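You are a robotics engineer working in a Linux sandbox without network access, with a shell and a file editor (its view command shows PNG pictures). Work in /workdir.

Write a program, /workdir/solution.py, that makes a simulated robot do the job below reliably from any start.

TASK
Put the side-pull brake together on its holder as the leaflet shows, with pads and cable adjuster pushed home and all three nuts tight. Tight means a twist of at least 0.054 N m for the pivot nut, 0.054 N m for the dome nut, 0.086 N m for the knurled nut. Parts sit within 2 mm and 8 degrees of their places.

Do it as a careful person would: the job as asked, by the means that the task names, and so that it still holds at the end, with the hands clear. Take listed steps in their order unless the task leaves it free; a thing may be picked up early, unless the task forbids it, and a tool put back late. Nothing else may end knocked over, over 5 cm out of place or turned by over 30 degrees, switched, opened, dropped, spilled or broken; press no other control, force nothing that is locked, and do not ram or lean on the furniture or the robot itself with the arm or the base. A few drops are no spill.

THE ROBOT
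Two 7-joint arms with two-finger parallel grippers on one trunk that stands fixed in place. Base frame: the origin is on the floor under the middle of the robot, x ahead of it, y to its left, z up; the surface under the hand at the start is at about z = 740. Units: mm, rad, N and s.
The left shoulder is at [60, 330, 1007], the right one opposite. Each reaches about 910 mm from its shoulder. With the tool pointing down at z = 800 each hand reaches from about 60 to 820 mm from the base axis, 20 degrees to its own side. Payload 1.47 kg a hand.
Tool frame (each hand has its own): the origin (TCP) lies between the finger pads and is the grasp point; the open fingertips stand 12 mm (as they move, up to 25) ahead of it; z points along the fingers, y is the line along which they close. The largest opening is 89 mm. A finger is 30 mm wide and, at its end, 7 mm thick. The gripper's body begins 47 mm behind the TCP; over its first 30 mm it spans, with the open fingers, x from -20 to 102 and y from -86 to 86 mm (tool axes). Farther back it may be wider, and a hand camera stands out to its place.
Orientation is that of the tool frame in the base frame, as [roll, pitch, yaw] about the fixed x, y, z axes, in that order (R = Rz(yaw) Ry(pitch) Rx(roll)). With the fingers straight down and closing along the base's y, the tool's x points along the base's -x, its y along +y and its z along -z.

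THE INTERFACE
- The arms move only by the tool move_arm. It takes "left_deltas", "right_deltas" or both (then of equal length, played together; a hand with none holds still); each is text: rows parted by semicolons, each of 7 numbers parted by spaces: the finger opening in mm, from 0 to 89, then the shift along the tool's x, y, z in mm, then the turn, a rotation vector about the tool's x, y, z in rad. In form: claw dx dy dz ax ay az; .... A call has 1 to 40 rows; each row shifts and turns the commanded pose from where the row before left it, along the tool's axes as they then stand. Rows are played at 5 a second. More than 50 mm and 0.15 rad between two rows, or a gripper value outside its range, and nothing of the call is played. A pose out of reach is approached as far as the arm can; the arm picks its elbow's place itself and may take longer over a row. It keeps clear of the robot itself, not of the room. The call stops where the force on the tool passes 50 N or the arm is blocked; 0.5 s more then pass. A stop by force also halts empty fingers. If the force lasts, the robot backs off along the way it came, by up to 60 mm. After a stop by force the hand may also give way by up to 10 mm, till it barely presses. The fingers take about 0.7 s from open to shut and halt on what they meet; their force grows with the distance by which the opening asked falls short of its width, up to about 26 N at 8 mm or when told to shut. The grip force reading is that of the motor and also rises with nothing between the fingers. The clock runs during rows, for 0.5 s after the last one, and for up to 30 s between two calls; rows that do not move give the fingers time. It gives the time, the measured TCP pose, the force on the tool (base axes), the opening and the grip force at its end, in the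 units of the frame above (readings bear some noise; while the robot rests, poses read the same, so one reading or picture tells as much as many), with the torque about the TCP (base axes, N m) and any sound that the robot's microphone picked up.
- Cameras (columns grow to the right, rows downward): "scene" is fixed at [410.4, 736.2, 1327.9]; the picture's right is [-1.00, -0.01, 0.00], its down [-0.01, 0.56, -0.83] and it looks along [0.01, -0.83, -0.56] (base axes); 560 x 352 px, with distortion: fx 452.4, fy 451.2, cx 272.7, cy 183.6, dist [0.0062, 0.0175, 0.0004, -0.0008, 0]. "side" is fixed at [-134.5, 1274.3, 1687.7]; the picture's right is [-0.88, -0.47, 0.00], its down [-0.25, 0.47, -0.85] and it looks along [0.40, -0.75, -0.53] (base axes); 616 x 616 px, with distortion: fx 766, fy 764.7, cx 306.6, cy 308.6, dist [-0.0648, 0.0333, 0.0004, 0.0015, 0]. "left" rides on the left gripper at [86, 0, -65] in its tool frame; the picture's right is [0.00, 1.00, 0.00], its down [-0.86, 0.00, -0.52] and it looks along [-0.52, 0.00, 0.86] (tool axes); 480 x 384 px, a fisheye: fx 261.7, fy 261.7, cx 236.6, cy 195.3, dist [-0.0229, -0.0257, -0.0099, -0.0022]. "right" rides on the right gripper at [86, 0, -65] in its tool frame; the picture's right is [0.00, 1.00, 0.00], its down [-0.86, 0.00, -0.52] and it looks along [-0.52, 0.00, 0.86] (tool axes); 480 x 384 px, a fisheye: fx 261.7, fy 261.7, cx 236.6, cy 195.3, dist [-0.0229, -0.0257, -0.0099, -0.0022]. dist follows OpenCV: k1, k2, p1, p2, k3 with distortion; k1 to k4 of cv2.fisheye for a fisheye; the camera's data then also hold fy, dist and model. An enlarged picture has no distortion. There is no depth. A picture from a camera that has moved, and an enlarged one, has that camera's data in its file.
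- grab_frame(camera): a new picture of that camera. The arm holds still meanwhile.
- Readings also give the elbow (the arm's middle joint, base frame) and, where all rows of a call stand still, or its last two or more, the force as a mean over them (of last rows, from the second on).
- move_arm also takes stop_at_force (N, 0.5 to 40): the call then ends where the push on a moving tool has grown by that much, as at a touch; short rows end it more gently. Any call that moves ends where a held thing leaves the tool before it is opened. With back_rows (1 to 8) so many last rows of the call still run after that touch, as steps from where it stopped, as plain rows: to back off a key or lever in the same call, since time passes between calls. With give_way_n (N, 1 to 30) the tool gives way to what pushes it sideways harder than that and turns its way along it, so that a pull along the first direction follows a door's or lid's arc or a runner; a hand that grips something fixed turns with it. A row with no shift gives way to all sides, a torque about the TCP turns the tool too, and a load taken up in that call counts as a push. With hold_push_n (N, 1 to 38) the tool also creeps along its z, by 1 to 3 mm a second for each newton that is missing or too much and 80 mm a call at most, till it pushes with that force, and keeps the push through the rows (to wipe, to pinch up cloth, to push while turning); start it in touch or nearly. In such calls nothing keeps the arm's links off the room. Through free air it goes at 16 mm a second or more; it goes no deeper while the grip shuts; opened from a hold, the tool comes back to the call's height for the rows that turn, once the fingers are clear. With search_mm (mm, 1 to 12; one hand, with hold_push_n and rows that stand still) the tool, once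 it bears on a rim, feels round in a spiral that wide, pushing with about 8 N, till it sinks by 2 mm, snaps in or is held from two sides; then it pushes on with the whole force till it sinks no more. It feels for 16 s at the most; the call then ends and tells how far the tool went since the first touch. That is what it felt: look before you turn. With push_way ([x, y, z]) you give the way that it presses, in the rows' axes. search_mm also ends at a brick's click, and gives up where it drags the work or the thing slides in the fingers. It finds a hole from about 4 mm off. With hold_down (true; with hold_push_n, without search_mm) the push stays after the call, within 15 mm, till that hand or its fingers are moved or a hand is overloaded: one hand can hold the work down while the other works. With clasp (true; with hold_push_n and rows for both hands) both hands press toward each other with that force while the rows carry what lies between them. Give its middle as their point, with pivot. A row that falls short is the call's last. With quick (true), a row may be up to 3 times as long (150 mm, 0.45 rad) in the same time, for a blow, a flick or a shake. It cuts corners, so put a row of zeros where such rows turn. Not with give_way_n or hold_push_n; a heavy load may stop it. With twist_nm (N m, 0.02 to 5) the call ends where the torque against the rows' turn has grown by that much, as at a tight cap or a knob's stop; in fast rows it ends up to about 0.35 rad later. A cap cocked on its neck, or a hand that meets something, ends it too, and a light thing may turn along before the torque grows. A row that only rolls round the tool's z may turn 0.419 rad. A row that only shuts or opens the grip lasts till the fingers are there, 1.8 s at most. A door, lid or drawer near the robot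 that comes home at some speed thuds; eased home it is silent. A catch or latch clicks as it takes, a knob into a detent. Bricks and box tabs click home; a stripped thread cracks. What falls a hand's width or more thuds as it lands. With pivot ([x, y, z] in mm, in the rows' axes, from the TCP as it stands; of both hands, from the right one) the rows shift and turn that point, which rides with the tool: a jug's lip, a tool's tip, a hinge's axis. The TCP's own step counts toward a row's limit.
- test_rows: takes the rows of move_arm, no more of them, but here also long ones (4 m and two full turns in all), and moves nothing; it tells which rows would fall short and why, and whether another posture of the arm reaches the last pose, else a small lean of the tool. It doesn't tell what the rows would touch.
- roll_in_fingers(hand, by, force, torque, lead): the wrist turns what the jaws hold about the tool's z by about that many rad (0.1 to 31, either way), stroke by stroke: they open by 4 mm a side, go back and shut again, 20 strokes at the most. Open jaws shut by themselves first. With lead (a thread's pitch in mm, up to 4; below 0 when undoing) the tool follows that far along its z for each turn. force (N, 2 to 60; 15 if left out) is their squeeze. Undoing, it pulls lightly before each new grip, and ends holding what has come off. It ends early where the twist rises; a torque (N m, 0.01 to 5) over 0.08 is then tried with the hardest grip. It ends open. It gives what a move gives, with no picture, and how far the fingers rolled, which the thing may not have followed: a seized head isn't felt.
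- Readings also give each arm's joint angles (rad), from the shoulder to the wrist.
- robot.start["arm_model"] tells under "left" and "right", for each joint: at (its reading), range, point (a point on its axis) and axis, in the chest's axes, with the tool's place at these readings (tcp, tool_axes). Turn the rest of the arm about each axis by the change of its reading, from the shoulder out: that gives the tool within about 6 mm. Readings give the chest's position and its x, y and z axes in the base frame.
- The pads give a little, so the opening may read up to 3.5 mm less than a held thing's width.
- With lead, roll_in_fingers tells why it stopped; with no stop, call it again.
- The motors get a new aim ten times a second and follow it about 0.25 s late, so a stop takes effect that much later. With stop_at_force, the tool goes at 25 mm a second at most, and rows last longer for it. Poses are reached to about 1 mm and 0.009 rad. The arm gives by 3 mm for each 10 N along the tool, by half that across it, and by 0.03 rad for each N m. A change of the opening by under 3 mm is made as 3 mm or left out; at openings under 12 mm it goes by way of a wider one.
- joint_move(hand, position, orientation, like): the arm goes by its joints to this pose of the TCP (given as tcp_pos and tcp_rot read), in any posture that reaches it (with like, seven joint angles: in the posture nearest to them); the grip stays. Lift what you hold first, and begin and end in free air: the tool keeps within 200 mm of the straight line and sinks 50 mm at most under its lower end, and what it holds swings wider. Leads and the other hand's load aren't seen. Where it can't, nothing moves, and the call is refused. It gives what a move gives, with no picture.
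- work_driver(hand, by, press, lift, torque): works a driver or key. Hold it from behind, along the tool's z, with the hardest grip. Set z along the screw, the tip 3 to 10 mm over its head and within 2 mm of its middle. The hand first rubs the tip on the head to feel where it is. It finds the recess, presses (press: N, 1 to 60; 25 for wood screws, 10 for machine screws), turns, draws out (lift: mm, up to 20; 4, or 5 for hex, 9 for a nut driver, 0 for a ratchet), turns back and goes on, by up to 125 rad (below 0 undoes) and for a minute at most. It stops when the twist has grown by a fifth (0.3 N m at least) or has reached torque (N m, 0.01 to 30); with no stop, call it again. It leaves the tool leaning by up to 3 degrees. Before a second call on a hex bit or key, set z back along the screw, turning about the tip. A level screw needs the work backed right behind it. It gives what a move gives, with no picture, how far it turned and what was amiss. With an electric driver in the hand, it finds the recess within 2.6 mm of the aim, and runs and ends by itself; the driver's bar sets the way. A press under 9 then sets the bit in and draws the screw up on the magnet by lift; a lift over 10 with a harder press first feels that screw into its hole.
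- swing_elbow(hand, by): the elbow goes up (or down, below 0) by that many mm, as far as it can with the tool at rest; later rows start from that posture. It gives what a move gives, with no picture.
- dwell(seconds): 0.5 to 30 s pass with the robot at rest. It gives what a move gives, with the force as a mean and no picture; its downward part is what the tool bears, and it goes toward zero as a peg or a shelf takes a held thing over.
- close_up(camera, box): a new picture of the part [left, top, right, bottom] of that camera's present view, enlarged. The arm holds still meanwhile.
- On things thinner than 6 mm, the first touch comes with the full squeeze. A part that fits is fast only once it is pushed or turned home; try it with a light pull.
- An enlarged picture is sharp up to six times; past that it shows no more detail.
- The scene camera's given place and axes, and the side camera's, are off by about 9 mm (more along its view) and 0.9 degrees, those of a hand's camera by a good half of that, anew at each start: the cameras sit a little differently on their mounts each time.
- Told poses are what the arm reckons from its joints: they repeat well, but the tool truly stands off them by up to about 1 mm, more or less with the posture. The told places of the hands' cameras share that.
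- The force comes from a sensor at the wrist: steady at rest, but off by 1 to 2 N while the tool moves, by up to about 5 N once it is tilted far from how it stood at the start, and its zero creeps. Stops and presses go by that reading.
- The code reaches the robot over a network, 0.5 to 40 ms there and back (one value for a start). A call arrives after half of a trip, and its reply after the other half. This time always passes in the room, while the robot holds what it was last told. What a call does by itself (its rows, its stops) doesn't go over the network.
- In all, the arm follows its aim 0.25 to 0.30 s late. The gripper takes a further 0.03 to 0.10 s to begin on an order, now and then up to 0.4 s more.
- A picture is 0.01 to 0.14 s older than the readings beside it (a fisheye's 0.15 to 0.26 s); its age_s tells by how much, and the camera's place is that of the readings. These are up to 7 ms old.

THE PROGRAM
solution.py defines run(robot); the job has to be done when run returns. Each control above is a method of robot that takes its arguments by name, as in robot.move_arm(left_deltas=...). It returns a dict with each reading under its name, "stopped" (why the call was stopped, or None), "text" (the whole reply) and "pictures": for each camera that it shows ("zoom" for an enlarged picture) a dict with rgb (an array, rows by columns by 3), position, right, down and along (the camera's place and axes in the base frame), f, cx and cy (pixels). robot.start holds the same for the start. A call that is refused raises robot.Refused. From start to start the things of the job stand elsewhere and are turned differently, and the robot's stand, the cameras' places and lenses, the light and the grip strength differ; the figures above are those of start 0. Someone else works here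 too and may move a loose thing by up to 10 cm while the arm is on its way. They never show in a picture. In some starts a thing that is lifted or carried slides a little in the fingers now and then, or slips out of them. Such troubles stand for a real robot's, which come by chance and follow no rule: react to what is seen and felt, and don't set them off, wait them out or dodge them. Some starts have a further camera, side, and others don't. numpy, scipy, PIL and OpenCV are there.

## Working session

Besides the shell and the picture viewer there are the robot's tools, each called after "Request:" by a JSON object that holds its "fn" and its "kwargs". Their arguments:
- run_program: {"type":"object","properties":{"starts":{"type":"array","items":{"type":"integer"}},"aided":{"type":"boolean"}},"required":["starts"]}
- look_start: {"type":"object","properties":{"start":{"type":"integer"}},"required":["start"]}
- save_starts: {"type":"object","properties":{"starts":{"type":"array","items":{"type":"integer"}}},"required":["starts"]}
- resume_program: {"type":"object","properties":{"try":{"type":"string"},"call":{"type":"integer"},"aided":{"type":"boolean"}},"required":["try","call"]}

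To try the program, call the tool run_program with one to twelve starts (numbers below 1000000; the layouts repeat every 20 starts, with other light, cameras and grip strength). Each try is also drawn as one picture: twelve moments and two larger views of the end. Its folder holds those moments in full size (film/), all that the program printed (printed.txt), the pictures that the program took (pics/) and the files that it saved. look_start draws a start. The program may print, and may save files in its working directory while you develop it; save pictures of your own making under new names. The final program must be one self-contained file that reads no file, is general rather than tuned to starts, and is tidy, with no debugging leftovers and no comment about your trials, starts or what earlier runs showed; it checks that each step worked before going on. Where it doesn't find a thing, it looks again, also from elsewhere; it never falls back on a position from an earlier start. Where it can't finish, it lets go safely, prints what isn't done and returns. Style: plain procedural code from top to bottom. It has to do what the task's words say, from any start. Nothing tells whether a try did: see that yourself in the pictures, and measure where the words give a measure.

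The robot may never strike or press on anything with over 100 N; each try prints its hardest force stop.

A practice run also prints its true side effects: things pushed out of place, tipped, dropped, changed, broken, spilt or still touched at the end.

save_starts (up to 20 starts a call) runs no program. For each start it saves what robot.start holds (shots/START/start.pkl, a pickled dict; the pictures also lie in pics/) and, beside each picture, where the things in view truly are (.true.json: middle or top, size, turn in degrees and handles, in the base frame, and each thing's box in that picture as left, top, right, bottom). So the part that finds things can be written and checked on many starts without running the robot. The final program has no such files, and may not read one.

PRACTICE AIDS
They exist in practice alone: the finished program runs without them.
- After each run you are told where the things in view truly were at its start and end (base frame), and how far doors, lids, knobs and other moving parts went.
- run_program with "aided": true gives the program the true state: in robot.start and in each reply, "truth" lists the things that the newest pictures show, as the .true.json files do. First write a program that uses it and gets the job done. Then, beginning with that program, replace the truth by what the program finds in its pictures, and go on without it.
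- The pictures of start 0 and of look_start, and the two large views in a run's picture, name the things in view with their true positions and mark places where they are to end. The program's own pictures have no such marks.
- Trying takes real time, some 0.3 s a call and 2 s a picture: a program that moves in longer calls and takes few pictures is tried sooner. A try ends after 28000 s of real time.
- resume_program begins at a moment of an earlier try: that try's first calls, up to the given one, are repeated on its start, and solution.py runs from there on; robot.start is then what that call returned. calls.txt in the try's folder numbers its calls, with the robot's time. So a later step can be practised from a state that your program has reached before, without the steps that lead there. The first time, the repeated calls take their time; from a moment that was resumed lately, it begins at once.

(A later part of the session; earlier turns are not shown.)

Request:
{"fn": "run_program", "kwargs": {"starts": [416,417,418,419,420,421,422,423,427,431,432,441]}}

```text
start 416: the program ran to its end; ended at 1359 s after 823 calls; force stops 0; side effects: none; picture: runs/048_start416/film.png
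truly, at the start (base frame, mm): pivot spacer middle [547.0, -206.0, 753.0], turned 2.0 degrees; return spring middle [535.0, 20.0, 760.0], turned -90.0 degrees; brass washer middle [470.0, 95.0, 758.0], turned -90.0 degrees; red brake arm middle [538.0, -335.0, 758.0], turned 77.0 degrees; nylon washer middle [470.0, 50.0, 758.0], turned -90.0 degrees; silver brake arm middle [328.0, -105.0, 751.0], turned -63.0 degrees; brass washer middle [470.0, 5.0, 758.0], turned -90.0 degrees; brake pad middle [389.0, 144.0, 761.0], turned 170.0 degrees; brake pad middle [345.0, -25.0, 770.0], turned -90.0 degrees; cable adjuster middle [342.0, 95.0, 755.0], turned -90.0 degrees; cable washer middle [410.0, 5.0, 758.0], turned -90.0 degrees; pivot nut middle [410.0, 95.0, 759.0], turned -90.0 degrees; dome nut middle [410.0, 50.0, 762.0], turned -90.0 degrees; knurled nut middle [572.0, -108.0, 753.0], turned -126.0 degrees; brake holder middle [471.0, -114.0, 779.0], turned -90.0 degrees; brake board middle [445.0, -120.0, 758.0], turned -90.0 degrees
truly, at the end (base frame, mm): pivot spacer middle [486.0, -120.0, 771.0], turned -13.0 degrees; return spring middle [476.0, -120.0, 778.0], turned -92.0 degrees; brass washer middle [486.0, -120.0, 798.0], turned -14.0 degrees; red brake arm middle [460.0, -107.0, 784.0], turned -92.0 degrees; nylon washer middle [486.0, -120.0, 790.0], turned -18.0 degrees; silver brake arm middle [474.0, -93.0, 784.0], turned -90.0 degrees; brass washer middle [486.0, -120.0, 782.0], turned -105.0 degrees; brake pad middle [433.0, -136.0, 790.0], turned -91.0 degrees; brake pad middle [434.0, -103.0, 790.0], turned 90.0 degrees; cable adjuster middle [520.0, -64.0, 793.0], turned -91.0 degrees; cable washer middle [483.0, -64.0, 790.0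], turned -20.0 degrees; pivot nut middle [486.0, -120.0, 802.0], turned -91.0 degrees; dome nut middle [486.0, -120.0, 810.0], turned -91.0 degrees; knurled nut middle [483.0, -64.0, 795.0], turned 163.0 degrees; brake board middle [445.0, -120.0, 758.0], turned -90.0 degrees

start 417: the program ran to its end; ended at 1308 s after 834 calls; force stops 0; side effects: none; picture: runs/048_start417/film.png
truly, at the start (base frame, mm): pivot spacer middle [541.0, 249.0, 749.0], turned -118.0 degrees; return spring middle [485.0, 170.0, 760.0], turned -90.0 degrees; brass washer middle [420.0, 245.0, 758.0], turned -90.0 degrees; red brake arm middle [484.0, -153.0, 761.0], turned 83.0 degrees; nylon washer middle [420.0, 200.0, 758.0], turned -90.0 degrees; silver brake arm middle [297.0, -139.0, 756.0], turned -79.0 degrees; brass washer middle [420.0, 155.0, 758.0], turned -90.0 degrees; brake pad middle [262.0, 125.0, 770.0], turned 176.0 degrees; brake pad middle [296.0, -8.0, 770.0], turned -133.0 degrees; cable adjuster middle [292.0, 245.0, 755.0], turned -90.0 degrees; cable washer middle [360.0, 155.0, 758.0], turned -90.0 degrees; pivot nut middle [360.0, 245.0, 759.0], turned -90.0 degrees; dome nut middle [360.0, 200.0, 762.0], turned -90.0 degrees; knurled nut middle [305.0, 36.0, 753.0], turned 26.0 degrees; brake holder middle [421.0, 36.0, 779.0], turned -90.0 degrees; brake board middle [395.0, 30.0, 758.0], turned -90.0 degrees
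truly, at the end (base frame, mm): pivot spacer middle [436.0, 31.0, 771.0], turned 177.0 degrees; return spring middle [426.0, 31.0, 778.0], turned -90.0 degrees; brass washer middle [436.0, 31.0, 798.0], turned 180.0 degrees; red brake arm middle [410.0, 44.0, 784.0], turned -91.0 degrees; nylon washer middle [436.0, 31.0, 790.0], turned 179.0 degrees; silver brake arm middle [424.0, 58.0, 784.0], turned -90.0 degrees; brass washer middle [436.0, 31.0, 782.0], turned -15.0 degrees; brake pad middle [384.0, 48.0, 790.0], turned 90.0 degrees; brake pad middle [383.0, 15.0, 790.0], turned -90.0 degrees; cable adjuster middle [470.0, 87.0, 793.0], turned -89.0 degrees; cable washer middle [433.0, 87.0, 790.0], turned 159.0 degrees; pivot nut middle [436.0, 31.0, 802.0], turned 30.0 degrees; dome nut middle [436.0, 31.0, 810.0], turned 30.0 degrees; knurled nut middle [433.0, 87.0, 795.0], turned 155.0 degrees

start 418: the program ran to its end; ended at 1287 s after 790 calls; force stops 0; side effects: none; picture: runs/048_start418/film.png
truly, at the start (base frame, mm): pivot spacer middle [528.0, 242.0, 753.0], turned -15.0 degrees; return spring middle [535.0, 170.0, 760.0], turned -90.0 degrees; brass washer middle [470.0, 245.0, 758.0], turned -90.0 degrees; red brake arm middle [533.0, -112.0, 759.0], turned 13.0 degrees; nylon washer middle [470.0, 200.0, 758.0], turned -90.0 degrees; silver brake arm middle [311.0, -160.0, 751.0], turned -150.0 degrees; brass washer middle [470.0, 155.0, 758.0], turned -90.0 degrees; brake pad middle [316.0, 142.0, 770.0], turned -157.0 degrees; brake pad middle [345.0, 125.0, 770.0], turned -90.0 degrees; cable adjuster middle [342.0, 245.0, 755.0], turned -90.0 degrees; cable washer middle [410.0, 155.0, 758.0],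 turned -90.0 degrees; pivot nut middle [410.0, 245.0, 759.0], turned -90.0 degrees; dome nut middle [410.0, 200.0, 762.0], turned -90.0 degrees; knurled nut middle [369.0, 33.0, 753.0], turned -157.0 degrees; brake holder middle [471.0, 36.0, 779.0], turned -90.0 degrees; brake leaflet middle [748.0, 58.0, 873.0], turned -102.0 degrees
truly, at the end (base frame, mm): pivot spacer middle [486.0, 28.0, 771.0], turned -107.0 degrees; return spring middle [476.0, 28.0, 778.0], turned -90.0 degrees; brass washer middle [486.0, 29.0, 798.0], turned -13.0 degrees; red brake arm middle [460.0, 42.0, 784.0], turned -92.0 degrees; nylon washer middle [485.0, 28.0, 790.0], turned -16.0 degrees; silver brake arm middle [473.0, 55.0, 784.0], turned -90.0 degrees; brass washer middle [485.0, 28.0, 782.0], turned -14.0 degrees; brake pad middle [433.0, 45.0, 790.0], turned 89.0 degrees; brake pad middle [433.0, 13.0, 790.0], turned -92.0 degrees; cable adjuster middle [520.0, 85.0, 793.0], turned -91.0 degrees; cable washer middle [483.0, 84.0, 790.0], turned -112.0 degrees; pivot nut middle [485.0, 28.0, 802.0], turned 29.0 degrees; dome nut middle [485.0, 28.0, 810.0], turned 29.0 degrees; knurled nut middle [483.0, 84.0, 795.0], turned -31.0 degrees

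start 419: the program ran to its end; ended at 1327 s after 834 calls; force stops 0; side effects: none; picture: runs/048_start419/film.png
truly, at the start (base frame, mm): pivot spacer middle [655.0, 68.0, 744.0], turned 157.0 degrees; return spring middle [585.0, 20.0, 760.0], turned -90.0 degrees; brass washer middle [520.0, 95.0, 758.0], turned -90.0 degrees; red brake arm middle [598.0, -273.0, 759.0], turned 113.0 degrees; nylon washer middle [520.0, 50.0, 758.0], turned -90.0 degrees; silver brake arm middle [442.0, -244.0, 756.0], turned -78.0 degrees; brass washer middle [520.0, 5.0, 758.0], turned -90.0 degrees; brake pad middle [386.0, -90.0, 770.0], turned 127.0 degrees; brake pad middle [620.0, -57.0, 770.0], turned -40.0 degrees; cable adjuster middle [392.0, 95.0, 755.0], turned -90.0 degrees; cable washer middle [460.0, 5.0, 758.0], turned -90.0 degrees; pivot nut middle [460.0, 95.0, 759.0], turned -90.0 degrees; dome nut middle [460.0, 50.0, 762.0], turned -90.0 degrees; knurled nut middle [421.0, -144.0, 753.0], turned -73.0 degrees; brake holder middle [521.0, -114.0, 779.0], turned -90.0 degrees; brake board middle [495.0, -120.0, 758.0], turned -90.0 degrees
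truly, at the end (base frame, mm): pivot spacer middle [534.0, -119.0, 771.0], turned -114.0 degrees; return spring middle [525.0, -119.0, 778.0], turned -90.0 degrees; brass washer middle [535.0, -119.0, 798.0], turned -16.0 degrees; red brake arm middle [509.0, -106.0, 784.0], turned -92.0 degrees; nylon washer middle [534.0, -119.0, 790.0], turned -16.0 degrees; silver brake arm middle [523.0, -92.0, 784.0], turned -91.0 degrees; brass washer middle [535.0, -119.0, 782.0], turned -150.0 degrees; brake pad middle [482.0, -135.0, 790.0], turned -91.0 degrees; brake pad middle [483.0, -101.0, 790.0], turned 89.0 degrees; cable adjuster middle [569.0, -63.0, 793.0], turned -88.0 degrees; cable washer middle [533.0, -63.0, 790.0], turned 175.0 degrees; pivot nut middle [535.0, -119.0, 802.0], turned 30.0 degrees; dome nut middle [535.0, -119.0, 810.0], turned 30.0 degrees; knurled nut middle [532.0, -63.0, 795.0], turned -71.0 degrees

start 420: the program ran to its end; ended at 1292 s after 790 calls; force stops 0; side effects: none; picture: runs/048_start420/film.png
truly, at the start (base frame, mm): pivot spacer middle [577.0, 272.0, 753.0], turned 47.0 degrees; return spring middle [585.0, 170.0, 760.0], turned -90.0 degrees; brass washer middle [520.0, 245.0, 758.0], turned -90.0 degrees; red brake arm middle [573.0, -228.0, 752.0], turned 42.0 degrees; nylon washer middle [520.0, 200.0, 758.0], turned -90.0 degrees; silver brake arm middle [426.0, -145.0, 765.0], turned -99.0 degrees; brass washer middle [520.0, 155.0, 758.0], turned -90.0 degrees; brake pad middle [332.0, -48.0, 761.0], turned 128.0 degrees; brake pad middle [437.0, 95.0, 770.0], turned 28.0 degrees; cable adjuster middle [392.0, 245.0, 755.0], turned -90.0 degrees; cable washer middle [460.0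, 155.0, 758.0], turned -90.0 degrees; pivot nut middle [460.0, 245.0, 759.0], turned -90.0 degrees; dome nut middle [460.0, 200.0, 762.0], turned -90.0 degrees; knurled nut middle [398.0, 82.0, 753.0], turned -174.0 degrees; brake holder middle [521.0, 36.0, 779.0], turned -90.0 degrees; brake board middle [495.0, 30.0, 758.0], turned -90.0 degrees
truly, at the end (base frame, mm): pivot spacer middle [534.0, 31.0, 771.0], turned -44.0 degrees; return spring middle [524.0, 31.0, 778.0], turned -89.0 degrees; brass washer middle [534.0, 31.0, 798.0], turned -148.0 degrees; red brake arm middle [509.0, 44.0, 784.0], turned -91.0 degrees; nylon washer middle [534.0, 31.0, 790.0], turned -15.0 degrees; silver brake arm middle [522.0, 58.0, 784.0], turned -90.0 degrees; brass washer middle [534.0, 31.0, 782.0], turned -13.0 degrees; brake pad middle [482.0, 47.0, 790.0], turned 90.0 degrees; brake pad middle [482.0, 15.0, 790.0], turned -91.0 degrees; cable adjuster middle [568.0, 87.0, 793.0], turned -89.0 degrees; cable washer middle [531.0, 87.0, 790.0], turned -111.0 degrees; pivot nut middle [534.0, 31.0, 802.0], turned -90.0 degrees; dome nut middle [534.0, 31.0, 810.0], turned 30.0 degrees; knurled nut middle [531.0, 87.0, 795.0], turned -53.0 degrees

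start 421: the program ran to its end; ended at 1220 s after 739 calls; force stops 0; side effects: none; picture: runs/048_start421/film.png
truly, at the start (base frame, mm): pivot spacer middle [517.0, 111.0, 753.0], turned -100.0 degrees; return spring middle [535.0, 20.0, 760.0], turned -90.0 degrees; brass washer middle [470.0, 95.0, 758.0], turned -90.0 degrees; red brake arm middle [544.0, -299.0, 759.0], turned -12.0 degrees; nylon washer middle [470.0, 50.0, 758.0], turned -90.0 degrees; silver brake arm middle [399.0, -277.0, 756.0], turned 146.0 degrees; brass washer middle [470.0, 5.0, 758.0], turned -90.0 degrees; brake pad middle [433.0, 144.0, 761.0], turned -179.0 degrees; brake pad middle [368.0, -153.0, 770.0], turned 62.0 degrees; cable adjuster middle [342.0, 95.0, 755.0], turned -90.0 degrees; cable washer middle [410.0, 5.0, 758.0], turned -90.0 degrees; pivot nut middle [410.0, 95.0, 759.0], turned -90.0 degrees; dome nut middle [410.0, 50.0, 762.0], turned -90.0 degrees; knurled nut middle [385.0, -62.0, 753.0], turned -42.0 degrees; brake holder middle [471.0, -114.0, 779.0], turned -90.0 degrees; brake board middle [445.0, -120.0, 758.0], turned -90.0 degrees
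truly, at the end (base frame, mm): pivot spacer middle [485.0, -120.0, 771.0], turned 175.0 degrees; return spring middle [475.0, -120.0, 778.0], turned -90.0 degrees; brass washer middle [485.0, -120.0, 798.0], turned -149.0 degrees; red brake arm middle [460.0, -107.0, 784.0], turned -92.0 degrees; nylon washer middle [485.0, -120.0, 790.0], turned 178.0 degrees; silver brake arm middle [473.0, -93.0, 784.0], turned -90.0 degrees; brass washer middle [485.0, -120.0, 782.0], turned -14.0 degrees; brake pad middle [433.0, -104.0, 790.0], turned 90.0 degrees; brake pad middle [433.0, -136.0, 790.0], turned -92.0 degrees; cable adjuster middle [519.0, -64.0, 793.0], turned -91.0 degrees; cable washer middle [483.0, -64.0, 790.0], turned -118.0 degrees; pivot nut middle [485.0, -120.0, 802.0], turned 30.0 degrees; dome nut middle [485.0, -120.0, 810.0], turned 30.0 degrees; knurled nut middle [483.0, -64.0, 795.0], turned 17.0 degrees; brake board middle [445.0, -120.0, 758.0], turned -90.0 degrees

start 422: the program ran to its end; ended at 1293 s after 790 calls; force stops 0; side effects: none; picture: runs/048_start422/film.png
truly, at the start (base frame, mm): pivot spacer middle [634.0, 170.0, 753.0], turned 36.0 degrees; return spring middle [585.0, 170.0, 760.0], turned -90.0 degrees; brass washer middle [520.0, 245.0, 758.0], turned -90.0 degrees; red brake arm middle [590.0, -148.0, 759.0], turned -24.0 degrees; nylon washer middle [520.0, 200.0, 758.0], turned -90.0 degrees; silver brake arm middle [414.0, -212.0, 751.0], turned 6.0 degrees; brass washer middle [520.0, 155.0, 758.0], turned -90.0 degrees; brake pad middle [344.0, 96.0, 761.0], turned -37.0 degrees; brake pad middle [516.0, 124.0, 770.0], turned -23.0 degrees; cable adjuster middle [392.0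, 245.0, 755.0], turned -90.0 degrees; cable washer middle [460.0, 155.0, 758.0], turned -90.0 degrees; pivot nut middle [460.0, 245.0, 759.0], turned -90.0 degrees; dome nut middle [460.0, 200.0, 762.0], turned -90.0 degrees; knurled nut middle [430.0, 9.0, 753.0], turned 36.0 degrees; brake holder middle [521.0, 36.0, 779.0], turned -90.0 degrees; brake board middle [495.0, 30.0, 758.0], turned -90.0 degrees
truly, at the end (base frame, mm): pivot spacer middle [536.0, 30.0, 771.0], turned -55.0 degrees; return spring middle [525.0, 30.0, 778.0], turned -90.0 degrees; brass washer middle [535.0, 30.0, 798.0], turned -149.0 degrees; red brake arm middle [510.0, 43.0, 784.0], turned -92.0 degrees; nylon washer middle [535.0, 30.0, 790.0], turned -157.0 degrees; silver brake arm middle [524.0, 57.0, 784.0], turned -91.0 degrees; brass washer middle [535.0, 30.0, 782.0], turned -78.0 degrees; brake pad middle [484.0, 48.0, 790.0], turned 89.0 degrees; brake pad middle [483.0, 14.0, 790.0], turned -92.0 degrees; cable adjuster middle [570.0, 85.0, 793.0], turned -90.0 degrees; cable washer middle [533.0, 86.0, 790.0], turned 172.0 degrees; pivot nut middle [535.0, 30.0, 802.0], turned 29.0 degrees; dome nut middle [535.0, 30.0, 810.0], turned -91.0 degrees; knurled nut middle [533.0, 86.0, 795.0], turned 157.0 degrees

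start 423: the program ran to its end; ended at 1236 s after 807 calls; force stops 0; side effects: none; picture: runs/048_start423/film.png
truly, at the start (base frame, mm): pivot spacer middle [702.0, 51.0, 744.0], turned -110.0 degrees; return spring middle [635.0, 70.0, 760.0], turned -90.0 degrees; brass washer middle [570.0, 145.0, 758.0], turned -90.0 degrees; red brake arm middle [624.0, -242.0, 766.0], turned -90.0 degrees; nylon washer middle [570.0, 100.0, 758.0], turned -90.0 degrees; silver brake arm middle [447.0, -214.0, 756.0], turned -101.0 degrees; brass washer middle [570.0, 55.0, 758.0], turned -90.0 degrees; brake pad middle [382.0, 125.0, 761.0], turned -168.0 degrees; brake pad middle [473.0, -12.0, 770.0], turned -47.0 degrees; cable adjuster middle [442.0, 145.0, 755.0], turned -90.0 degrees; cable washer middle [510.0, 55.0, 758.0], turned -90.0 degrees; pivot nut middle [510.0, 145.0, 759.0], turned -90.0 degrees; dome nut middle [510.0, 100.0, 762.0], turned -90.0 degrees; knurled nut middle [451.0, -96.0, 753.0], turned -141.0 degrees; brake holder middle [571.0, -64.0, 779.0], turned -90.0 degrees; brake board middle [545.0, -70.0, 758.0], turned -90.0 degrees
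truly, at the end (base frame, mm): pivot spacer middle [586.0, -70.0, 771.0], turned -19.0 degrees; return spring middle [576.0, -70.0, 778.0], turned -90.0 degrees; brass washer middle [586.0, -71.0, 798.0], turned -151.0 degrees; red brake arm middle [561.0, -57.0, 784.0], turned -92.0 degrees; nylon washer middle [586.0, -71.0, 790.0], turned -80.0 degrees; silver brake arm middle [574.0, -44.0, 784.0], turned -90.0 degrees; brass washer middle [586.0, -71.0, 782.0], turned -150.0 degrees; brake pad middle [534.0, -86.0, 790.0], turned -92.0 degrees; brake pad middle [534.0, -54.0, 790.0], turned 90.0 degrees; cable adjuster middle [621.0, -15.0, 793.0], turned -89.0 degrees; cable washer middle [584.0, -15.0, 790.0], turned -139.0 degrees; pivot nut middle [586.0, -70.0, 802.0], turned -90.0 degrees; dome nut middle [586.0, -70.0, 810.0], turned -90.0 degrees; knurled nut middle [584.0, -14.0, 795.0], turned -178.0 degrees

start 427: the program ran to its end; ended at 1758 s after 1197 calls; force stops 0; side effects: none; picture: runs/048_start427/film.png
truly, at the start (base frame, mm): pivot spacer middle [693.0, 125.0, 749.0], turned 92.0 degrees; return spring middle [635.0, 120.0, 760.0], turned -90.0 degrees; brass washer middle [570.0, 195.0, 758.0], turned -90.0 degrees; red brake arm middle [611.0, -267.0, 754.0], turned 0.0 degrees; nylon washer middle [570.0, 150.0, 758.0], turned -90.0 degrees; silver brake arm middle [420.0, -193.0, 751.0], turned 116.0 degrees; brass washer middle [570.0, 105.0, 758.0], turned -90.0 degrees; brake pad middle [375.0, 145.0, 745.0], turned -110.0 degrees; brake pad middle [468.0, 51.0, 770.0], turned 144.0 degrees; cable adjuster middle [442.0, 195.0, 755.0], turned -90.0 degrees; cable washer middle [510.0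, 105.0, 758.0], turned -90.0 degrees; pivot nut middle [510.0, 195.0, 759.0], turned -90.0 degrees; dome nut middle [510.0, 150.0, 762.0], turned -90.0 degrees; knurled nut middle [471.0, -47.0, 753.0], turned 17.0 degrees; brake holder middle [571.0, -14.0, 779.0], turned -90.0 degrees; brake board middle [545.0, -20.0, 758.0], turned -90.0 degrees
truly, at the end (base frame, mm): pivot spacer middle [586.0, -20.0, 771.0], turned -57.0 degrees; return spring middle [575.0, -20.0, 778.0], turned -91.0 degrees; brass washer middle [585.0, -20.0, 798.0], turned -149.0 degrees; red brake arm middle [560.0, -7.0, 784.0], turned -92.0 degrees; nylon washer middle [585.0, -20.0, 790.0], turned 178.0 degrees; silver brake arm middle [574.0, 7.0, 784.0], turned -92.0 degrees; brass washer middle [585.0, -20.0, 782.0], turned -151.0 degrees; brake pad middle [533.0, -36.0, 790.0], turned -93.0 degrees; brake pad middle [534.0, -2.0, 790.0], turned 87.0 degrees; cable adjuster middle [621.0, 35.0, 793.0], turned -91.0 degrees; cable washer middle [584.0, 36.0, 790.0], turned 155.0 degrees; pivot nut middle [586.0, -20.0, 802.0], turned -91.0 degrees; dome nut middle [586.0, -20.0, 810.0], turned -91.0 degrees; knurled nut middle [584.0, 36.0, 795.0], turned 58.0 degrees

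start 431: the program ran to its end; ended at 1579 s after 990 calls; force stops 0; side effects: none; picture: runs/048_start431/film.png
truly, at the start (base frame, mm): pivot spacer middle [518.0, 236.0, 749.0], turned 2.0 degrees; return spring middle [535.0, 120.0, 760.0], turned -90.0 degrees; brass washer middle [470.0, 195.0, 758.0], turned -90.0 degrees; red brake arm middle [542.0, -170.0, 760.0], turned -58.0 degrees; nylon washer middle [470.0, 150.0, 758.0], turned -90.0 degrees; silver brake arm middle [366.0, -259.0, 751.0], turned -7.0 degrees; brass washer middle [470.0, 105.0, 758.0], turned -90.0 degrees; brake pad middle [283.0, 160.0, 745.0], turned -73.0 degrees; brake pad middle [361.0, 117.0, 770.0], turned 68.0 degrees; cable adjuster middle [342.0, 195.0, 755.0], turned -90.0 degrees; cable washer middle [410.0, 105.0, 758.0], turned -90.0 degrees; pivot nut middle [410.0, 195.0, 759.0], turned -90.0 degrees; dome nut middle [410.0, 150.0, 762.0], turned -90.0 degrees; knurled nut middle [369.0, -35.0, 753.0], turned 162.0 degrees; brake holder middle [471.0, -14.0, 779.0], turned -90.0 degrees; brake board middle [445.0, -20.0, 758.0], turned -90.0 degrees
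truly, at the end (base frame, mm): pivot spacer middle [485.0, -21.0, 771.0], turned -119.0 degrees; return spring middle [475.0, -21.0, 778.0], turned -90.0 degrees; brass washer middle [485.0, -21.0, 798.0], turned -14.0 degrees; red brake arm middle [460.0, -8.0, 784.0], turned -92.0 degrees; nylon washer middle [485.0, -21.0, 790.0], turned 159.0 degrees; silver brake arm middle [474.0, 5.0, 784.0], turned -90.0 degrees; brass washer middle [485.0, -21.0, 782.0], turned -14.0 degrees; brake pad middle [433.0, -37.0, 790.0], turned -91.0 degrees; brake pad middle [434.0, -5.0, 790.0], turned 90.0 degrees; cable adjuster middle [520.0, 34.0, 793.0], turned -90.0 degrees; cable washer middle [483.0, 35.0, 790.0], turned -157.0 degrees; pivot nut middle [485.0, -21.0, 802.0], turned -90.0 degrees; dome nut middle [485.0, -21.0, 810.0], turned -91.0 degrees; knurled nut middle [483.0, 35.0, 795.0], turned -131.0 degrees

start 432: the program ran to its end; ended at 1504 s after 966 calls; force stops 0; side effects: none; picture: runs/048_start432/film.png
truly, at the start (base frame, mm): pivot spacer middle [643.0, 3.0, 749.0], turned -90.0 degrees; return spring middle [585.0, 120.0, 760.0], turned -90.0 degrees; brass washer middle [520.0, 195.0, 758.0], turned -90.0 degrees; red brake arm middle [574.0, -192.0, 766.0], turned -90.0 degrees; nylon washer middle [520.0, 150.0, 758.0], turned -90.0 degrees; silver brake arm middle [402.0, -258.0, 750.0], turned 45.0 degrees; brass washer middle [520.0, 105.0, 758.0], turned -90.0 degrees; brake pad middle [399.0, 242.0, 761.0], turned -147.0 degrees; brake pad middle [603.0, -17.0, 770.0], turned 86.0 degrees; cable adjuster middle [392.0, 195.0, 755.0], turned -90.0 degrees; cable washer middle [460.0, 105.0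, 758.0], turned -90.0 degrees; pivot nut middle [460.0, 195.0, 759.0], turned -90.0 degrees; dome nut middle [460.0, 150.0, 762.0], turned -90.0 degrees; knurled nut middle [426.0, -53.0, 753.0], turned 94.0 degrees; brake holder middle [521.0, -14.0, 779.0], turned -90.0 degrees; brake board middle [495.0, -20.0, 758.0], turned -90.0 degrees
truly, at the end (base frame, mm): pivot spacer middle [536.0, -21.0, 771.0], turned -36.0 degrees; return spring middle [525.0, -20.0, 778.0], turned -91.0 degrees; brass washer middle [536.0, -21.0, 798.0], turned -16.0 degrees; red brake arm middle [510.0, -7.0, 784.0], turned -92.0 degrees; nylon washer middle [535.0, -20.0, 790.0], turned -151.0 degrees; silver brake arm middle [524.0, 6.0, 784.0], turned -91.0 degrees; brass washer middle [535.0, -21.0, 782.0], turned -151.0 degrees; brake pad middle [484.0, -3.0, 790.0], turned 89.0 degrees; brake pad middle [483.0, -36.0, 790.0], turned -91.0 degrees; cable adjuster middle [570.0, 35.0, 793.0], turned -90.0 degrees; cable washer middle [533.0, 36.0, 790.0], turned -114.0 degrees; pivot nut middle [536.0, -20.0, 802.0], turned 29.0 degrees; dome nut middle [536.0, -20.0, 810.0], turned 30.0 degrees; knurled nut middle [533.0, 36.0, 795.0], turned 150.0 degrees

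start 441: the program ran to its end; ended at 1302 s after 805 calls; force stops 0; side effects: none; picture: runs/048_start441/film.png
truly, at the start (base frame, mm): pivot spacer middle [517.0, 111.0, 753.0], turned -100.0 degrees; return spring middle [535.0, 20.0, 760.0], turned -90.0 degrees; brass washer middle [470.0, 95.0, 758.0], turned -90.0 degrees; red brake arm middle [544.0, -299.0, 759.0], turned -12.0 degrees; nylon washer middle [470.0, 50.0, 758.0], turned -90.0 degrees; silver brake arm middle [399.0, -277.0, 756.0], turned 146.0 degrees; brass washer middle [470.0, 5.0, 758.0], turned -90.0 degrees; brake pad middle [433.0, 144.0, 761.0], turned -179.0 degrees; brake pad middle [368.0, -153.0, 770.0], turned 62.0 degrees; cable adjuster middle [342.0, 95.0, 755.0], turned -90.0 degrees; cable washer middle [410.0, 5.0, 758.0], turned -90.0 degrees; pivot nut middle [410.0, 95.0, 759.0], turned -90.0 degrees; dome nut middle [410.0, 50.0, 762.0], turned -90.0 degrees; knurled nut middle [385.0, -62.0, 753.0], turned -42.0 degrees; brake holder middle [471.0, -114.0, 779.0], turned -90.0 degrees; brake board middle [445.0, -120.0, 758.0], turned -90.0 degrees
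truly, at the end (base frame, mm): pivot spacer middle [486.0, -121.0, 771.0], turned -64.0 degrees; return spring middle [476.0, -121.0, 778.0], turned -90.0 degrees; brass washer middle [486.0, -121.0, 798.0], turned -147.0 degrees; red brake arm middle [460.0, -108.0, 784.0], turned -92.0 degrees; nylon washer middle [486.0, -121.0, 790.0], turned -153.0 degrees; silver brake arm middle [474.0, -94.0, 784.0], turned -91.0 degrees; brass washer middle [486.0, -121.0, 782.0], turned -149.0 degrees; brake pad middle [434.0, -103.0, 790.0], turned 88.0 degrees; brake pad middle [433.0, -137.0, 790.0], turned -92.0 degrees; cable adjuster middle [521.0, -65.0, 793.0], turned -91.0 degrees; cable washer middle [483.0, -65.0, 790.0], turned -157.0 degrees; pivot nut middle [486.0, -121.0, 802.0], turned -90.0 degrees; dome nut middle [486.0, -121.0, 810.0], turned -90.0 degrees; knurled nut middle [483.0, -65.0, 795.0], turned -148.0 degrees; brake board middle [445.0, -120.0, 758.0], turned -90.0 degrees
```

```bash
cd /workdir && for d in runs/048_start*; do echo "== ${d: -3} $(grep VARIANT $d/log.txt | cut -d' ' -f3-) $(grep 'PLAN fitting_plans knurled' $d/log.txt | awk '{print $6}' | tr '\n' ' ')"; grep GAP $d/log.txt | awk '{printf "%s%s ", ($3=="stroke"?"":$3":"), $4}'; echo; grep -E "TIGHT|TROUBLE|WOUND|SHORT" $d/log.txt | cut -c1-150;  grep "seat cable adjuster" $d/log.txt | sed 's/\].*//' | awk '{printf "%s:%s%s  ", $1,$6,($6=="["?$7:"")}'; echo; cat $d/printed.txt; done
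```

```text
== 416 [4.8, 0.6] right 
fitted:0.25 idle:0.24 idle:0.24 0.66 0.57 0.65 0.69 0.69 0.7 0.42 0.75 0.76 0.45 0.79 0.46 0.5 0.49 0.5 0.55 1.08 1.04 0.61 1.08 1.06 0.6 0.6 1.02 0.99 1.11 1.26 1.37 1.52 1.35 1.37 
112 WOUND right [2.841, 0.796, -2.194, 2.669, 0.703, 1.121, -3.021] [ 295. -133.  893.]
215 WOUND right [3.016, -0.911, -2.131, 1.6, -0.841, 1.115, -0.469] [547.  20. 815.]
487 SHORT left from [471.  95. 815.] 0.26 to [ 485. -120.  843.] 1.57 at [484. -98. 890.] 1.44 lean 0 16 j0 [2.423, -0.88, -1.763, 2.14, -1.03, 1.084,
488 SHORT left from [484. -98. 890.] 1.44 to [ 485. -120.  843.] 1.57 at [483. -99. 889.] 1.44 lean 0 4 j0 [3.063, -1.18, -1.637, 1.48, -1.175, 1.55, 
489 SHORT left from [483. -99. 889.] 1.44 to [ 485. -120.  843.] 1.57 at [ 484. -100.  887.] 1.45 lean 0 4 j0 [3.063, -1.234, -1.583, 1.478, -1.234, 1
489 SHORT left from [ 484. -100.  887.] 1.45 to [ 485. -120.  843.] 1.57 at [ 484. -103.  875.] 1.48 lean 0 4 j0 [3.065, -1.236, -1.588, 1.475, -1.234
490 SHORT left from [ 484. -103.  875.] 1.48 to [ 485. -120.  843.] 1.57 at [ 484. -103.  875.] 1.48 lean 0 3 j0 [3.063, -1.288, -1.562, 1.489, -1.29,
490 WOUND left [3.063, -1.288, -1.564, 1.489, -1.29, 1.593, -0.241] [ 484. -103.  875.]
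491 SHORT left from [ 484. -103.  875.] 1.48 to [ 330.  470. 1000.] 1.0 at [ 485. -102.  887.] 1.49 lean 1 19 j0 [3.063, -1.288, -1.564, 1.489, -1.29,
667 TIGHT pivot nut 0.2 turns 7.53 0
768 TIGHT dome nut 0.15 turns 4.35 0.1
1060 WOUND right [2.777, -0.728, -2.232, 1.819, -0.698, 0.958, -1.452] [ 572. -108.  808.]
1341 TIGHT knurled nut [0.09 0.14 0.11 0.11 0.1  0.11 0.1 ] turns 6.64
951:[0.43  1354:[0.84  
== 417 [4.8, 0.6] left 
fitted:0.16 idle:0.14 idle:0.15 -0.01 0.08 0.09 0.23 0.22 0.4 0.1 0.1 0.25 0.11 0.13 0.12 0.13 0.28 0.26 0.17 0.4 0.43 0.19 0.32 0.17 0.2 0.2 0.2 0.33 0.32 0.32 0.24 0.36 0.54 0.37 0.43 0.62 0.49 0.47 0.51 0.54 0.56 
578 TIGHT pivot nut 0.16 turns 6.02 1.0
685 TIGHT dome nut 0.12 turns 4.03 0.5
1276 TIGHT knurled nut [0.05 0.08 0.06 0.07 0.06 0.06 0.09 0.06 0.06 0.08 0.07] turns 7.24
846:[0.38  1285:[0.22  1304:[-0.22  
== 418 [5.4, 0.48] left 
fitted:0.16 idle:0.16 idle:0.16 0.18 0.19 0.48 0.22 0.26 0.57 0.26 0.3 0.29 0.31 0.63 0.64 0.65 0.33 0.36 0.7 0.38 0.73 0.68 0.71 0.75 0.76 0.67 0.72 0.72 0.45 0.73 0.73 0.75 0.74 0.81 0.75 0.74 0.69 0.73 0.51 0.79 0.81 0.76 0.82 0.57 0.61 0.98 0.64 1.11 
545 TIGHT pivot nut 0.17 turns 6.02 0.3
668 TIGHT dome nut 0.12 turns 4.53 0
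775 SHORT left from [435.  46. 857.] 0.01 to [435.  46. 857.] 0.01 at [434.  45. 828.] 0.01 lean 0 1 j0 [-0.597, 1.511, 1.791, 2.082, -1.41, 1.735, -1
1274 TIGHT knurled nut [0.06 0.09 0.09 0.09 0.08 0.11 0.1  0.09] turns 6.87
853:[0.14  1282:[-0.13  
== 419 [4.8, 0.6] right 
fitted:0.05 idle:0.05 idle:0.07 0.59 2.18 2.19 2.16 2.17 2.16 2.19 2.2 2.22 2.22 2.21 2.21 2.21 2.24 2.22 2.24 2.27 2.28 2.3 2.27 2.28 2.29 2.31 2.3 2.3 2.32 2.35 2.3 2.35 2.33 2.36 2.4 2.39 2.43 2.25 2.51 2.32 
60 WOUND right [-2.569, 0.916, 2.377, 2.445, -0.583, 1.47, -2.03] [ 330. -470. 1000.]
327 WOUND left [2.705, -0.862, -1.965, 1.888, -0.929, 1.065, -1.742] [520.  49. 812.]
553 TIGHT pivot nut 0.16 turns 6.02 1.3
650 TIGHT dome nut 0.13 turns 4.01 0.8
774 TROUBLE the cable adjuster is not where it was
1270 TIGHT knurled nut [0.06 0.08 0.08 0.08 0.07 0.07 0.08 0.1  0.08] turns 7.22
860:[0.01  1280:[2.46  1320:[0.34  1323:[-0.1  
== 420 [4.8, 0.6] left 
fitted:0.23 idle:0.25 idle:0.25 0.52 0.31 -0.03 -0.01 -0.0 -0.02 -0.02 0.0 -0.01 0.36 0.02 0.05 0.02 0.09 0.43 0.04 0.07 0.07 0.07 0.47 0.1 0.09 0.49 0.13 0.15 0.17 0.13 0.24 0.6 0.3 0.65 0.42 0.42 
76 WOUND left [-2.859, -0.22, 2.965, 2.018, 0.049, 0.906, -3.06] [566. 272. 886.]
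308 WOUND right [3.025, -0.846, -2.11, 1.607, -0.78, 1.152, -0.234] [535.  30. 845.]
508 TROUBLE the pivot nut is not in the fingers
618 TIGHT pivot nut 0.12 turns 6.02 1.2
732 TIGHT dome nut 0.14 turns 4.01 0.1
1279 TIGHT knurled nut [0.11 0.1  0.1  0.11 0.1  0.11 0.1 ] turns 6.65
911:[0.53  1288:[-0.23  
== 421 [4.8, 0.6] right 
fitted:0.28 idle:0.29 idle:0.28 0.69 0.51 0.25 1.04 0.82 0.27 0.1 0.44 1.14 0.42 0.85 0.36 0.67 1.16 0.37 1.15 1.2 1.19 0.79 0.4 1.25 0.41 1.25 1.27 0.41 1.26 0.88 0.94 1.32 1.39 1.46 1.18 1.55 
60 WOUND right [-2.628, 0.88, 2.41, 2.45, -0.546, 1.445, -2.072] [ 330. -470. 1000.]
544 TIGHT pivot nut 0.21 turns 6.53 1.2
664 TIGHT dome nut 0.14 turns 4.08 0.3
1206 TIGHT knurled nut [0.08 0.1  0.11 0.12 0.11 0.12 0.12] turns 6.63
836:[0.06  1216:[0.14  
== 422 [4.8, 0.6] left 
fitted:0.69 idle:0.62 idle:0.67 1.23 1.31 1.31 1.35 1.32 1.35 1.35 1.38 1.39 1.41 1.4 1.44 1.45 1.46 1.45 1.46 1.49 1.16 1.51 1.49 1.51 1.51 1.49 1.52 1.54 1.53 1.59 1.56 1.61 1.65 1.66 1.68 1.72 
572 TIGHT pivot nut 0.13 turns 6.02 1.4
707 TIGHT dome nut 0.14 turns 5.07 0
1238 TIGHT knurled nut [0.07 0.1  0.13 0.1  0.12 0.13 0.15] turns 6.62
868:[-0.16  1246:[1.36  1285:[-0.09  1288:[-0.21  
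== 423 [4.8, 0.6] right 
fitted:0.57 idle:0.04 idle:0.06 -0.41 -0.94 0.09 0.08 0.1 0.1 0.4 0.42 0.41 0.43 0.41 0.46 0.43 0.43 0.44 0.18 0.46 0.17 0.16 0.17 0.48 0.48 0.49 0.51 0.51 0.51 0.5 0.51 0.53 0.53 0.61 0.59 0.7 0.74 0.6 0.32 
57 WOUND right [-2.567, 0.915, 2.377, 2.442, -0.579, 1.471, -2.032] [ 330. -470. 1000.]
546 TIGHT pivot nut 0.17 turns 6.23 0.7
652 TIGHT dome nut 0.14 turns 4.03 0.1
1222 TIGHT knurled nut [0.06 0.09 0.08 0.07 0.08 0.09 0.1  0.08 0.09] turns 6.86
820:[0.16  1232:[0.01  
== 427 [5.4, 0.48] right left 
fitted:0.55 idle:0.58 idle:0.62 -0.54 0.42 0.26 0.42 0.1 0.09 0.06 0.07 0.42 0.07 0.07 0.08 0.41 0.12 0.1 0.47 0.13 0.46 0.19 0.49 0.53 0.5 0.5 0.52 0.5 0.52 0.55 0.54 0.28 0.61 0.66 0.64 0.69 0.76 0.66 0.51 0.82 0.79 0.55 0.88 0.95 0.94 0.67 0.67 0.69 0.75 0.82 0.77 1.0 1.01 1.33 1.0 1.29 1.29 1.01 1.02 1.02 1.35 1.08 1.12 1.15 1.18 1.21 1.3 1.61 
608 TIGHT pivot nut 0.13 turns 7.18 0
709 TIGHT dome nut 0.13 turns 4.03 0.3
746 WOUND left [1.044, 0.634, -0.124, 2.779, 0.333, -1.271, 0.187] [394.  37. 803.]
1035 WOUND right [-2.562, 0.911, 2.377, 2.44, -0.581, 1.473, -2.032] [ 330. -470. 1000.]
1479 TIGHT knurled nut [0.05 0.06 0.08 0.07 0.08 0.08 0.08 0.07 0.06 0.07 0.06 0.06 0.05 0.06 0.09] turns 8.51
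1492 TROUBLE the knurled nut is not on its seat
1701 TIGHT knurled nut [0.07 0.07 0.1  0.08 0.09 0.09 0.08 0.09 0.08] turns 2.25
931:[-0.19  1710:[1.64  1750:[-0.18  1753:[-0.29  
== 431 [4.8, 0.6] right 
fitted:0.15 idle:0.15 idle:0.16 0.22 2.26 1.96 2.26 2.29 1.99 1.97 2.32 2.34 1.74 2.42 2.38 2.02 2.38 2.08 2.28 2.38 2.38 2.05 1.49 2.27 2.02 2.45 2.39 2.11 2.47 2.43 2.44 2.14 2.36 2.42 2.26 1.63 2.19 2.56 1.83 
576 TROUBLE the pivot nut is not in the fingers
738 TIGHT pivot nut 0.12 turns 6.76 0.8
874 TIGHT dome nut 0.1 turns 4.55 0.1
1498 TIGHT knurled nut [0.1  0.11 0.1  0.08 0.09 0.08 0.09 0.09] turns 6.95
1085:[0.4  1507:[3.72  1552:[0.23  1555:[-0.16  1574:[-0.4  
== 432 [4.8, 0.6] right left 
fitted:0.21 idle:0.23 idle:0.22 -0.98 -0.74 0.09 0.13 0.13 0.18 0.18 0.17 0.18 0.18 0.2 0.19 0.22 0.2 0.21 0.21 0.23 0.22 0.23 0.24 0.24 0.28 0.28 0.29 0.27 1.05 1.13 1.17 1.19 1.25 1.26 1.28 2.13 2.19 2.25 2.03 2.37 2.12 2.14 2.18 
600 TIGHT pivot nut 0.15 turns 6.01 1.4
703 TIGHT dome nut 0.14 turns 4.01 0
794 WOUND left [2.723, -1.011, -1.684, 1.827, -1.044, 1.34, -1.833] [482.  -2. 871.]
1287 TIGHT knurled nut [0.06 0.09 0.09 0.1  0.09 0.1  0.09 0.08] turns 6.82
1299 TROUBLE the knurled nut is not on its seat
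1446 TIGHT knurled nut [0.11 0.12 0.1  0.08 0.08 0.07 0.07 0.09] turns 0.95
901:[0.05  1455:[2.07  1496:[-0.24  1499:[-0.13  
== 441 [5.4, 0.48] right 
fitted:0.67 idle:0.7 idle:0.67 0.65 0.64 0.84 0.67 0.69 0.69 0.69 0.72 0.69 0.71 0.72 0.75 0.73 0.44 0.74 0.77 0.75 0.47 0.75 0.79 0.82 0.51 0.81 0.53 0.57 0.85 0.53 0.85 0.54 0.86 0.55 0.86 0.57 0.9 0.87 0.85 0.88 0.89 0.91 0.95 0.92 0.98 1.0 1.02 
61 WOUND right [-2.604, 0.887, 2.393, 2.445, -0.559, 1.447, -2.061] [ 330. -470. 1000.]
560 TIGHT pivot nut 0.16 turns 6.05 0
694 TIGHT dome nut 0.12 turns 5.19 0
1288 TIGHT knurled nut [0.09 0.09 0.11 0.1  0.11 0.12 0.11] turns 6.61
870:[0.43  1298:[0.91  
```

```bash
cd /workdir
ls -d runs/046* runs/044*; sed -n '/^def play(hand,frames,openings=None,\*\*o)/,$p' runs/046_start0/solution.py | tail -n +7
```

```text
runs/044_start207
runs/044_start209
runs/046_start0
runs/046_start301
runs/046_start309
runs/046_start315
runs/046_start316
LIMIT[:]=[2200,6000]
def tyaw(hand):
    r=world.robot.grab_frame(camera=hand.name)
    t=r.get('truth'); t=t['things'] if isinstance(t,dict) else t
    return [(x['yaw'],x['centre'][2]) for x in t if 'knurl' in x['name']]
def tr(hand,*tag): note(*tag,'tool',round(np.degrees(yaw_of(hand,hand.aim)),1),'twist',twist(hand),'w',width(hand),'F',read(hand,'grasp_force'),force(hand),'truth',tyaw(hand))
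class Enough(Exception): pass
_stroke=stroke; TOT=[0]
def stroke(hand,start,*a):
    if TOT[0]==0: tr(hand,'ENTRY')
    if TOT[0]>35.4: hand.start=start; raise Enough()
    y=yaw_of(hand,start); r=_stroke(hand,start,*a); TOT[0]+=y-yaw_of(hand,hand.aim); return r
def wrench(hand,*a): return 0
_sd=screw_down
def screw_down(plan,part,seated,zero):
    try: _sd(plan,part,seated,zero)
    except Enough: pass
    hand=plan.hand; at=hand.start[:3,3].copy(); y=yaw_of(hand,hand.start); at[2]=seated[2,3]-0.2
    tr(hand,'START',round(TOT[0],2))
    def regrip(dz=0,dx=0):
        set_fingers(hand,21); move(hand,stance(at+Z*dz,y)@shift(dx)); set_fingers(hand,0); set_fingers(hand,0)
    def go(step,span,dz=0,dx=0,**o):
        r=play(hand,[stance(at+Z*dz,y-a)@shift(dx) for a in [0]+list(np.arange(step,span+1e-6,step))],**o); return r and r[:18]
    thr=0.035; misses=0
    for k in range(22):
        regrip(); t0=tyaw(hand); r=go(0.03,0.9,twist_nm=thr); t1=tyaw(hand)
        note('RAMP thr',round(thr,3),r,'hand',round(np.degrees(yaw_of(hand,hand.aim)-y),1),'nut',t0,t1,'twist',twist(hand),force(hand))
        moved=abs(wrap(np.radians(t1[0][0]-t0[0][0])))>0.15 if t0 and t1 else True
        if r and not (moved and thr<0.05 and abs(twist(hand))<0.0): thr+=0.015 if TOT[0]+y-yaw_of(hand,hand.aim)>37.2 else 0; misses=0
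        elif not moved: misses+=1
        TOT[0]+=y-yaw_of(hand,hand.aim)
        if misses>=2: break
    for name,step,span,kw in (('mid',0.14,1.12,{}),('fast',0.4,1.2,{}),('deep',0.1,1.0,dict(dz=-1.2)),('shallow',0.1,1.0,dict(dz=2.5)),('edge',0.05,0.6,dict(dx=12)),('quick',1.2,1.2,dict(quick=True)),('slow',0.01,0.39,{})):
        try:
            for k in range(3):
                regrip(kw.get('dz',0),kw.get('dx',0)); t0=tyaw(hand); c=world.reply['clock']; r=go(step,span,**kw); note('TECH',name,r,'nut',t0,tyaw(hand),'twist',twist(hand),'dt',round(world.reply['clock']-c,1),force(hand))
            if name in('mid','deep','shallow','edge'):
                for thr in (0.1,0.13,0.16):
                    regrip(kw.get('dz',0),kw.get('dx',0)); r=go(0.04,0.6,twist_nm=thr,**kw); note('  PEAK',name,thr,r,tyaw(hand))
                    if not r: break
        except Trouble as t: note('TECH',name,t)
    set_fingers(hand,22); move(hand,stance(at+Z*1.5,y))
    for tq in (0.1,0.13,0.16,0.5):
        world.reply=world.robot.roll_in_fingers(hand=hand.name,by=1.5,force=60,torque=tq); hand.aim=tool(hand); note(tq,snd()); tr(hand,'rolled')
        move(hand,stance(at+Z*1.5,y))
    regrip()
def fk(hand,q):
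    m=world.robot.start['arm_model'][hand.name]; T=np.eye(4)
    for a,p,ax,v in zip(m['at'],m['point'],m['axis'],q):
        T=T@shift(*p)@turn(np.array(ax,float),v-a)@shift(*-np.array(p))
    return shift(*world.robot.start['chest position'])@T@frame(m['tcp'],np.array(m['tool_axes']).T)
def postures():
    for hand in world.hands:
        hand.site=shift(450,0,749)
        if read(hand,'joint angles')[6]>0: unwind(hand)
        park(hand)
    for hand in world.hands[::-1]:
      world.busy=hand
      for q in ([0.836, 0.171, 0.618, 3.033, 0.941, -1.15, -0.038],[2.913, -1.155, -1.368, 2.365, 1.607, -1.445, -3.0],[2.2, -1.0, -1.36, 1.73, 2.157, -1.64, -3.0],[2.99, -0.827, -2.108, 1.646, -0.777, 1.126, -0.482],[2.525, -0.456, -2.197, 2.25, -0.724, 0.679, -1.765],[-2.573, -0.358, 2.873, 2.215, -2.564, 0.216, 2.822],[2.623, -0.508, -1.758, 2.875, -2.585, 1.117, 2.552],[3.0, -1.237, -1.587, 1.567, 2.142, -1.511, -1.438]):
        T=fk(hand,q); T=raised(T,max(900-T[2,3],0)); ok=False
        for via in (None,(330,470,1000),(480,100,1000),(300,300,1100)):
            try:
                if via: move(hand,stance((via[0],hand.side*via[1],via[2]),hand.side))
                world.reply=world.robot.joint_move(hand=hand.name,position=T[:3,3].tolist(),orientation=Rotation.from_matrix(T[:3,:3]).as_euler('xyz').tolist(),like=q); hand.aim=tool(hand); ok=True; break
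            except (world.robot.Refused,Trouble) as e: note('  setup',e)
        note('POSTURE',hand.name,q,ok,T[:3,3].round(),round(lean_of(T)),read(hand,'joint angles'))
        try:
            take_turn(hand); travel(hand,stance((351,hand.side*15,884),0),89.0); note('  OK',read(hand,'joint angles'))
        except Trouble as t: note('  FAILED',t,read(hand,'joint angles'))
      park(hand)
def assemble():
    if np.round(world.robot.start['left_tcp_pos'])[0] in (378,377): return postures()
    views=[]
    for hand in world.hands:
        if read(hand,'joint angles')[6]>0: unwind(hand)
    for hand in world.hands:
        insist(calibrate, hand, tries=3)
        views += insist(survey, hand)
    find_leaflet(views)
    insist(search, views, [world.parts[k] for k in (0,1,2,3,5,9,10,12,13)] and world.parts)
    for k in (0,1,2,3,12,13): insist(add_part,world.parts[k],tries=3 if k<13 else 1)
```

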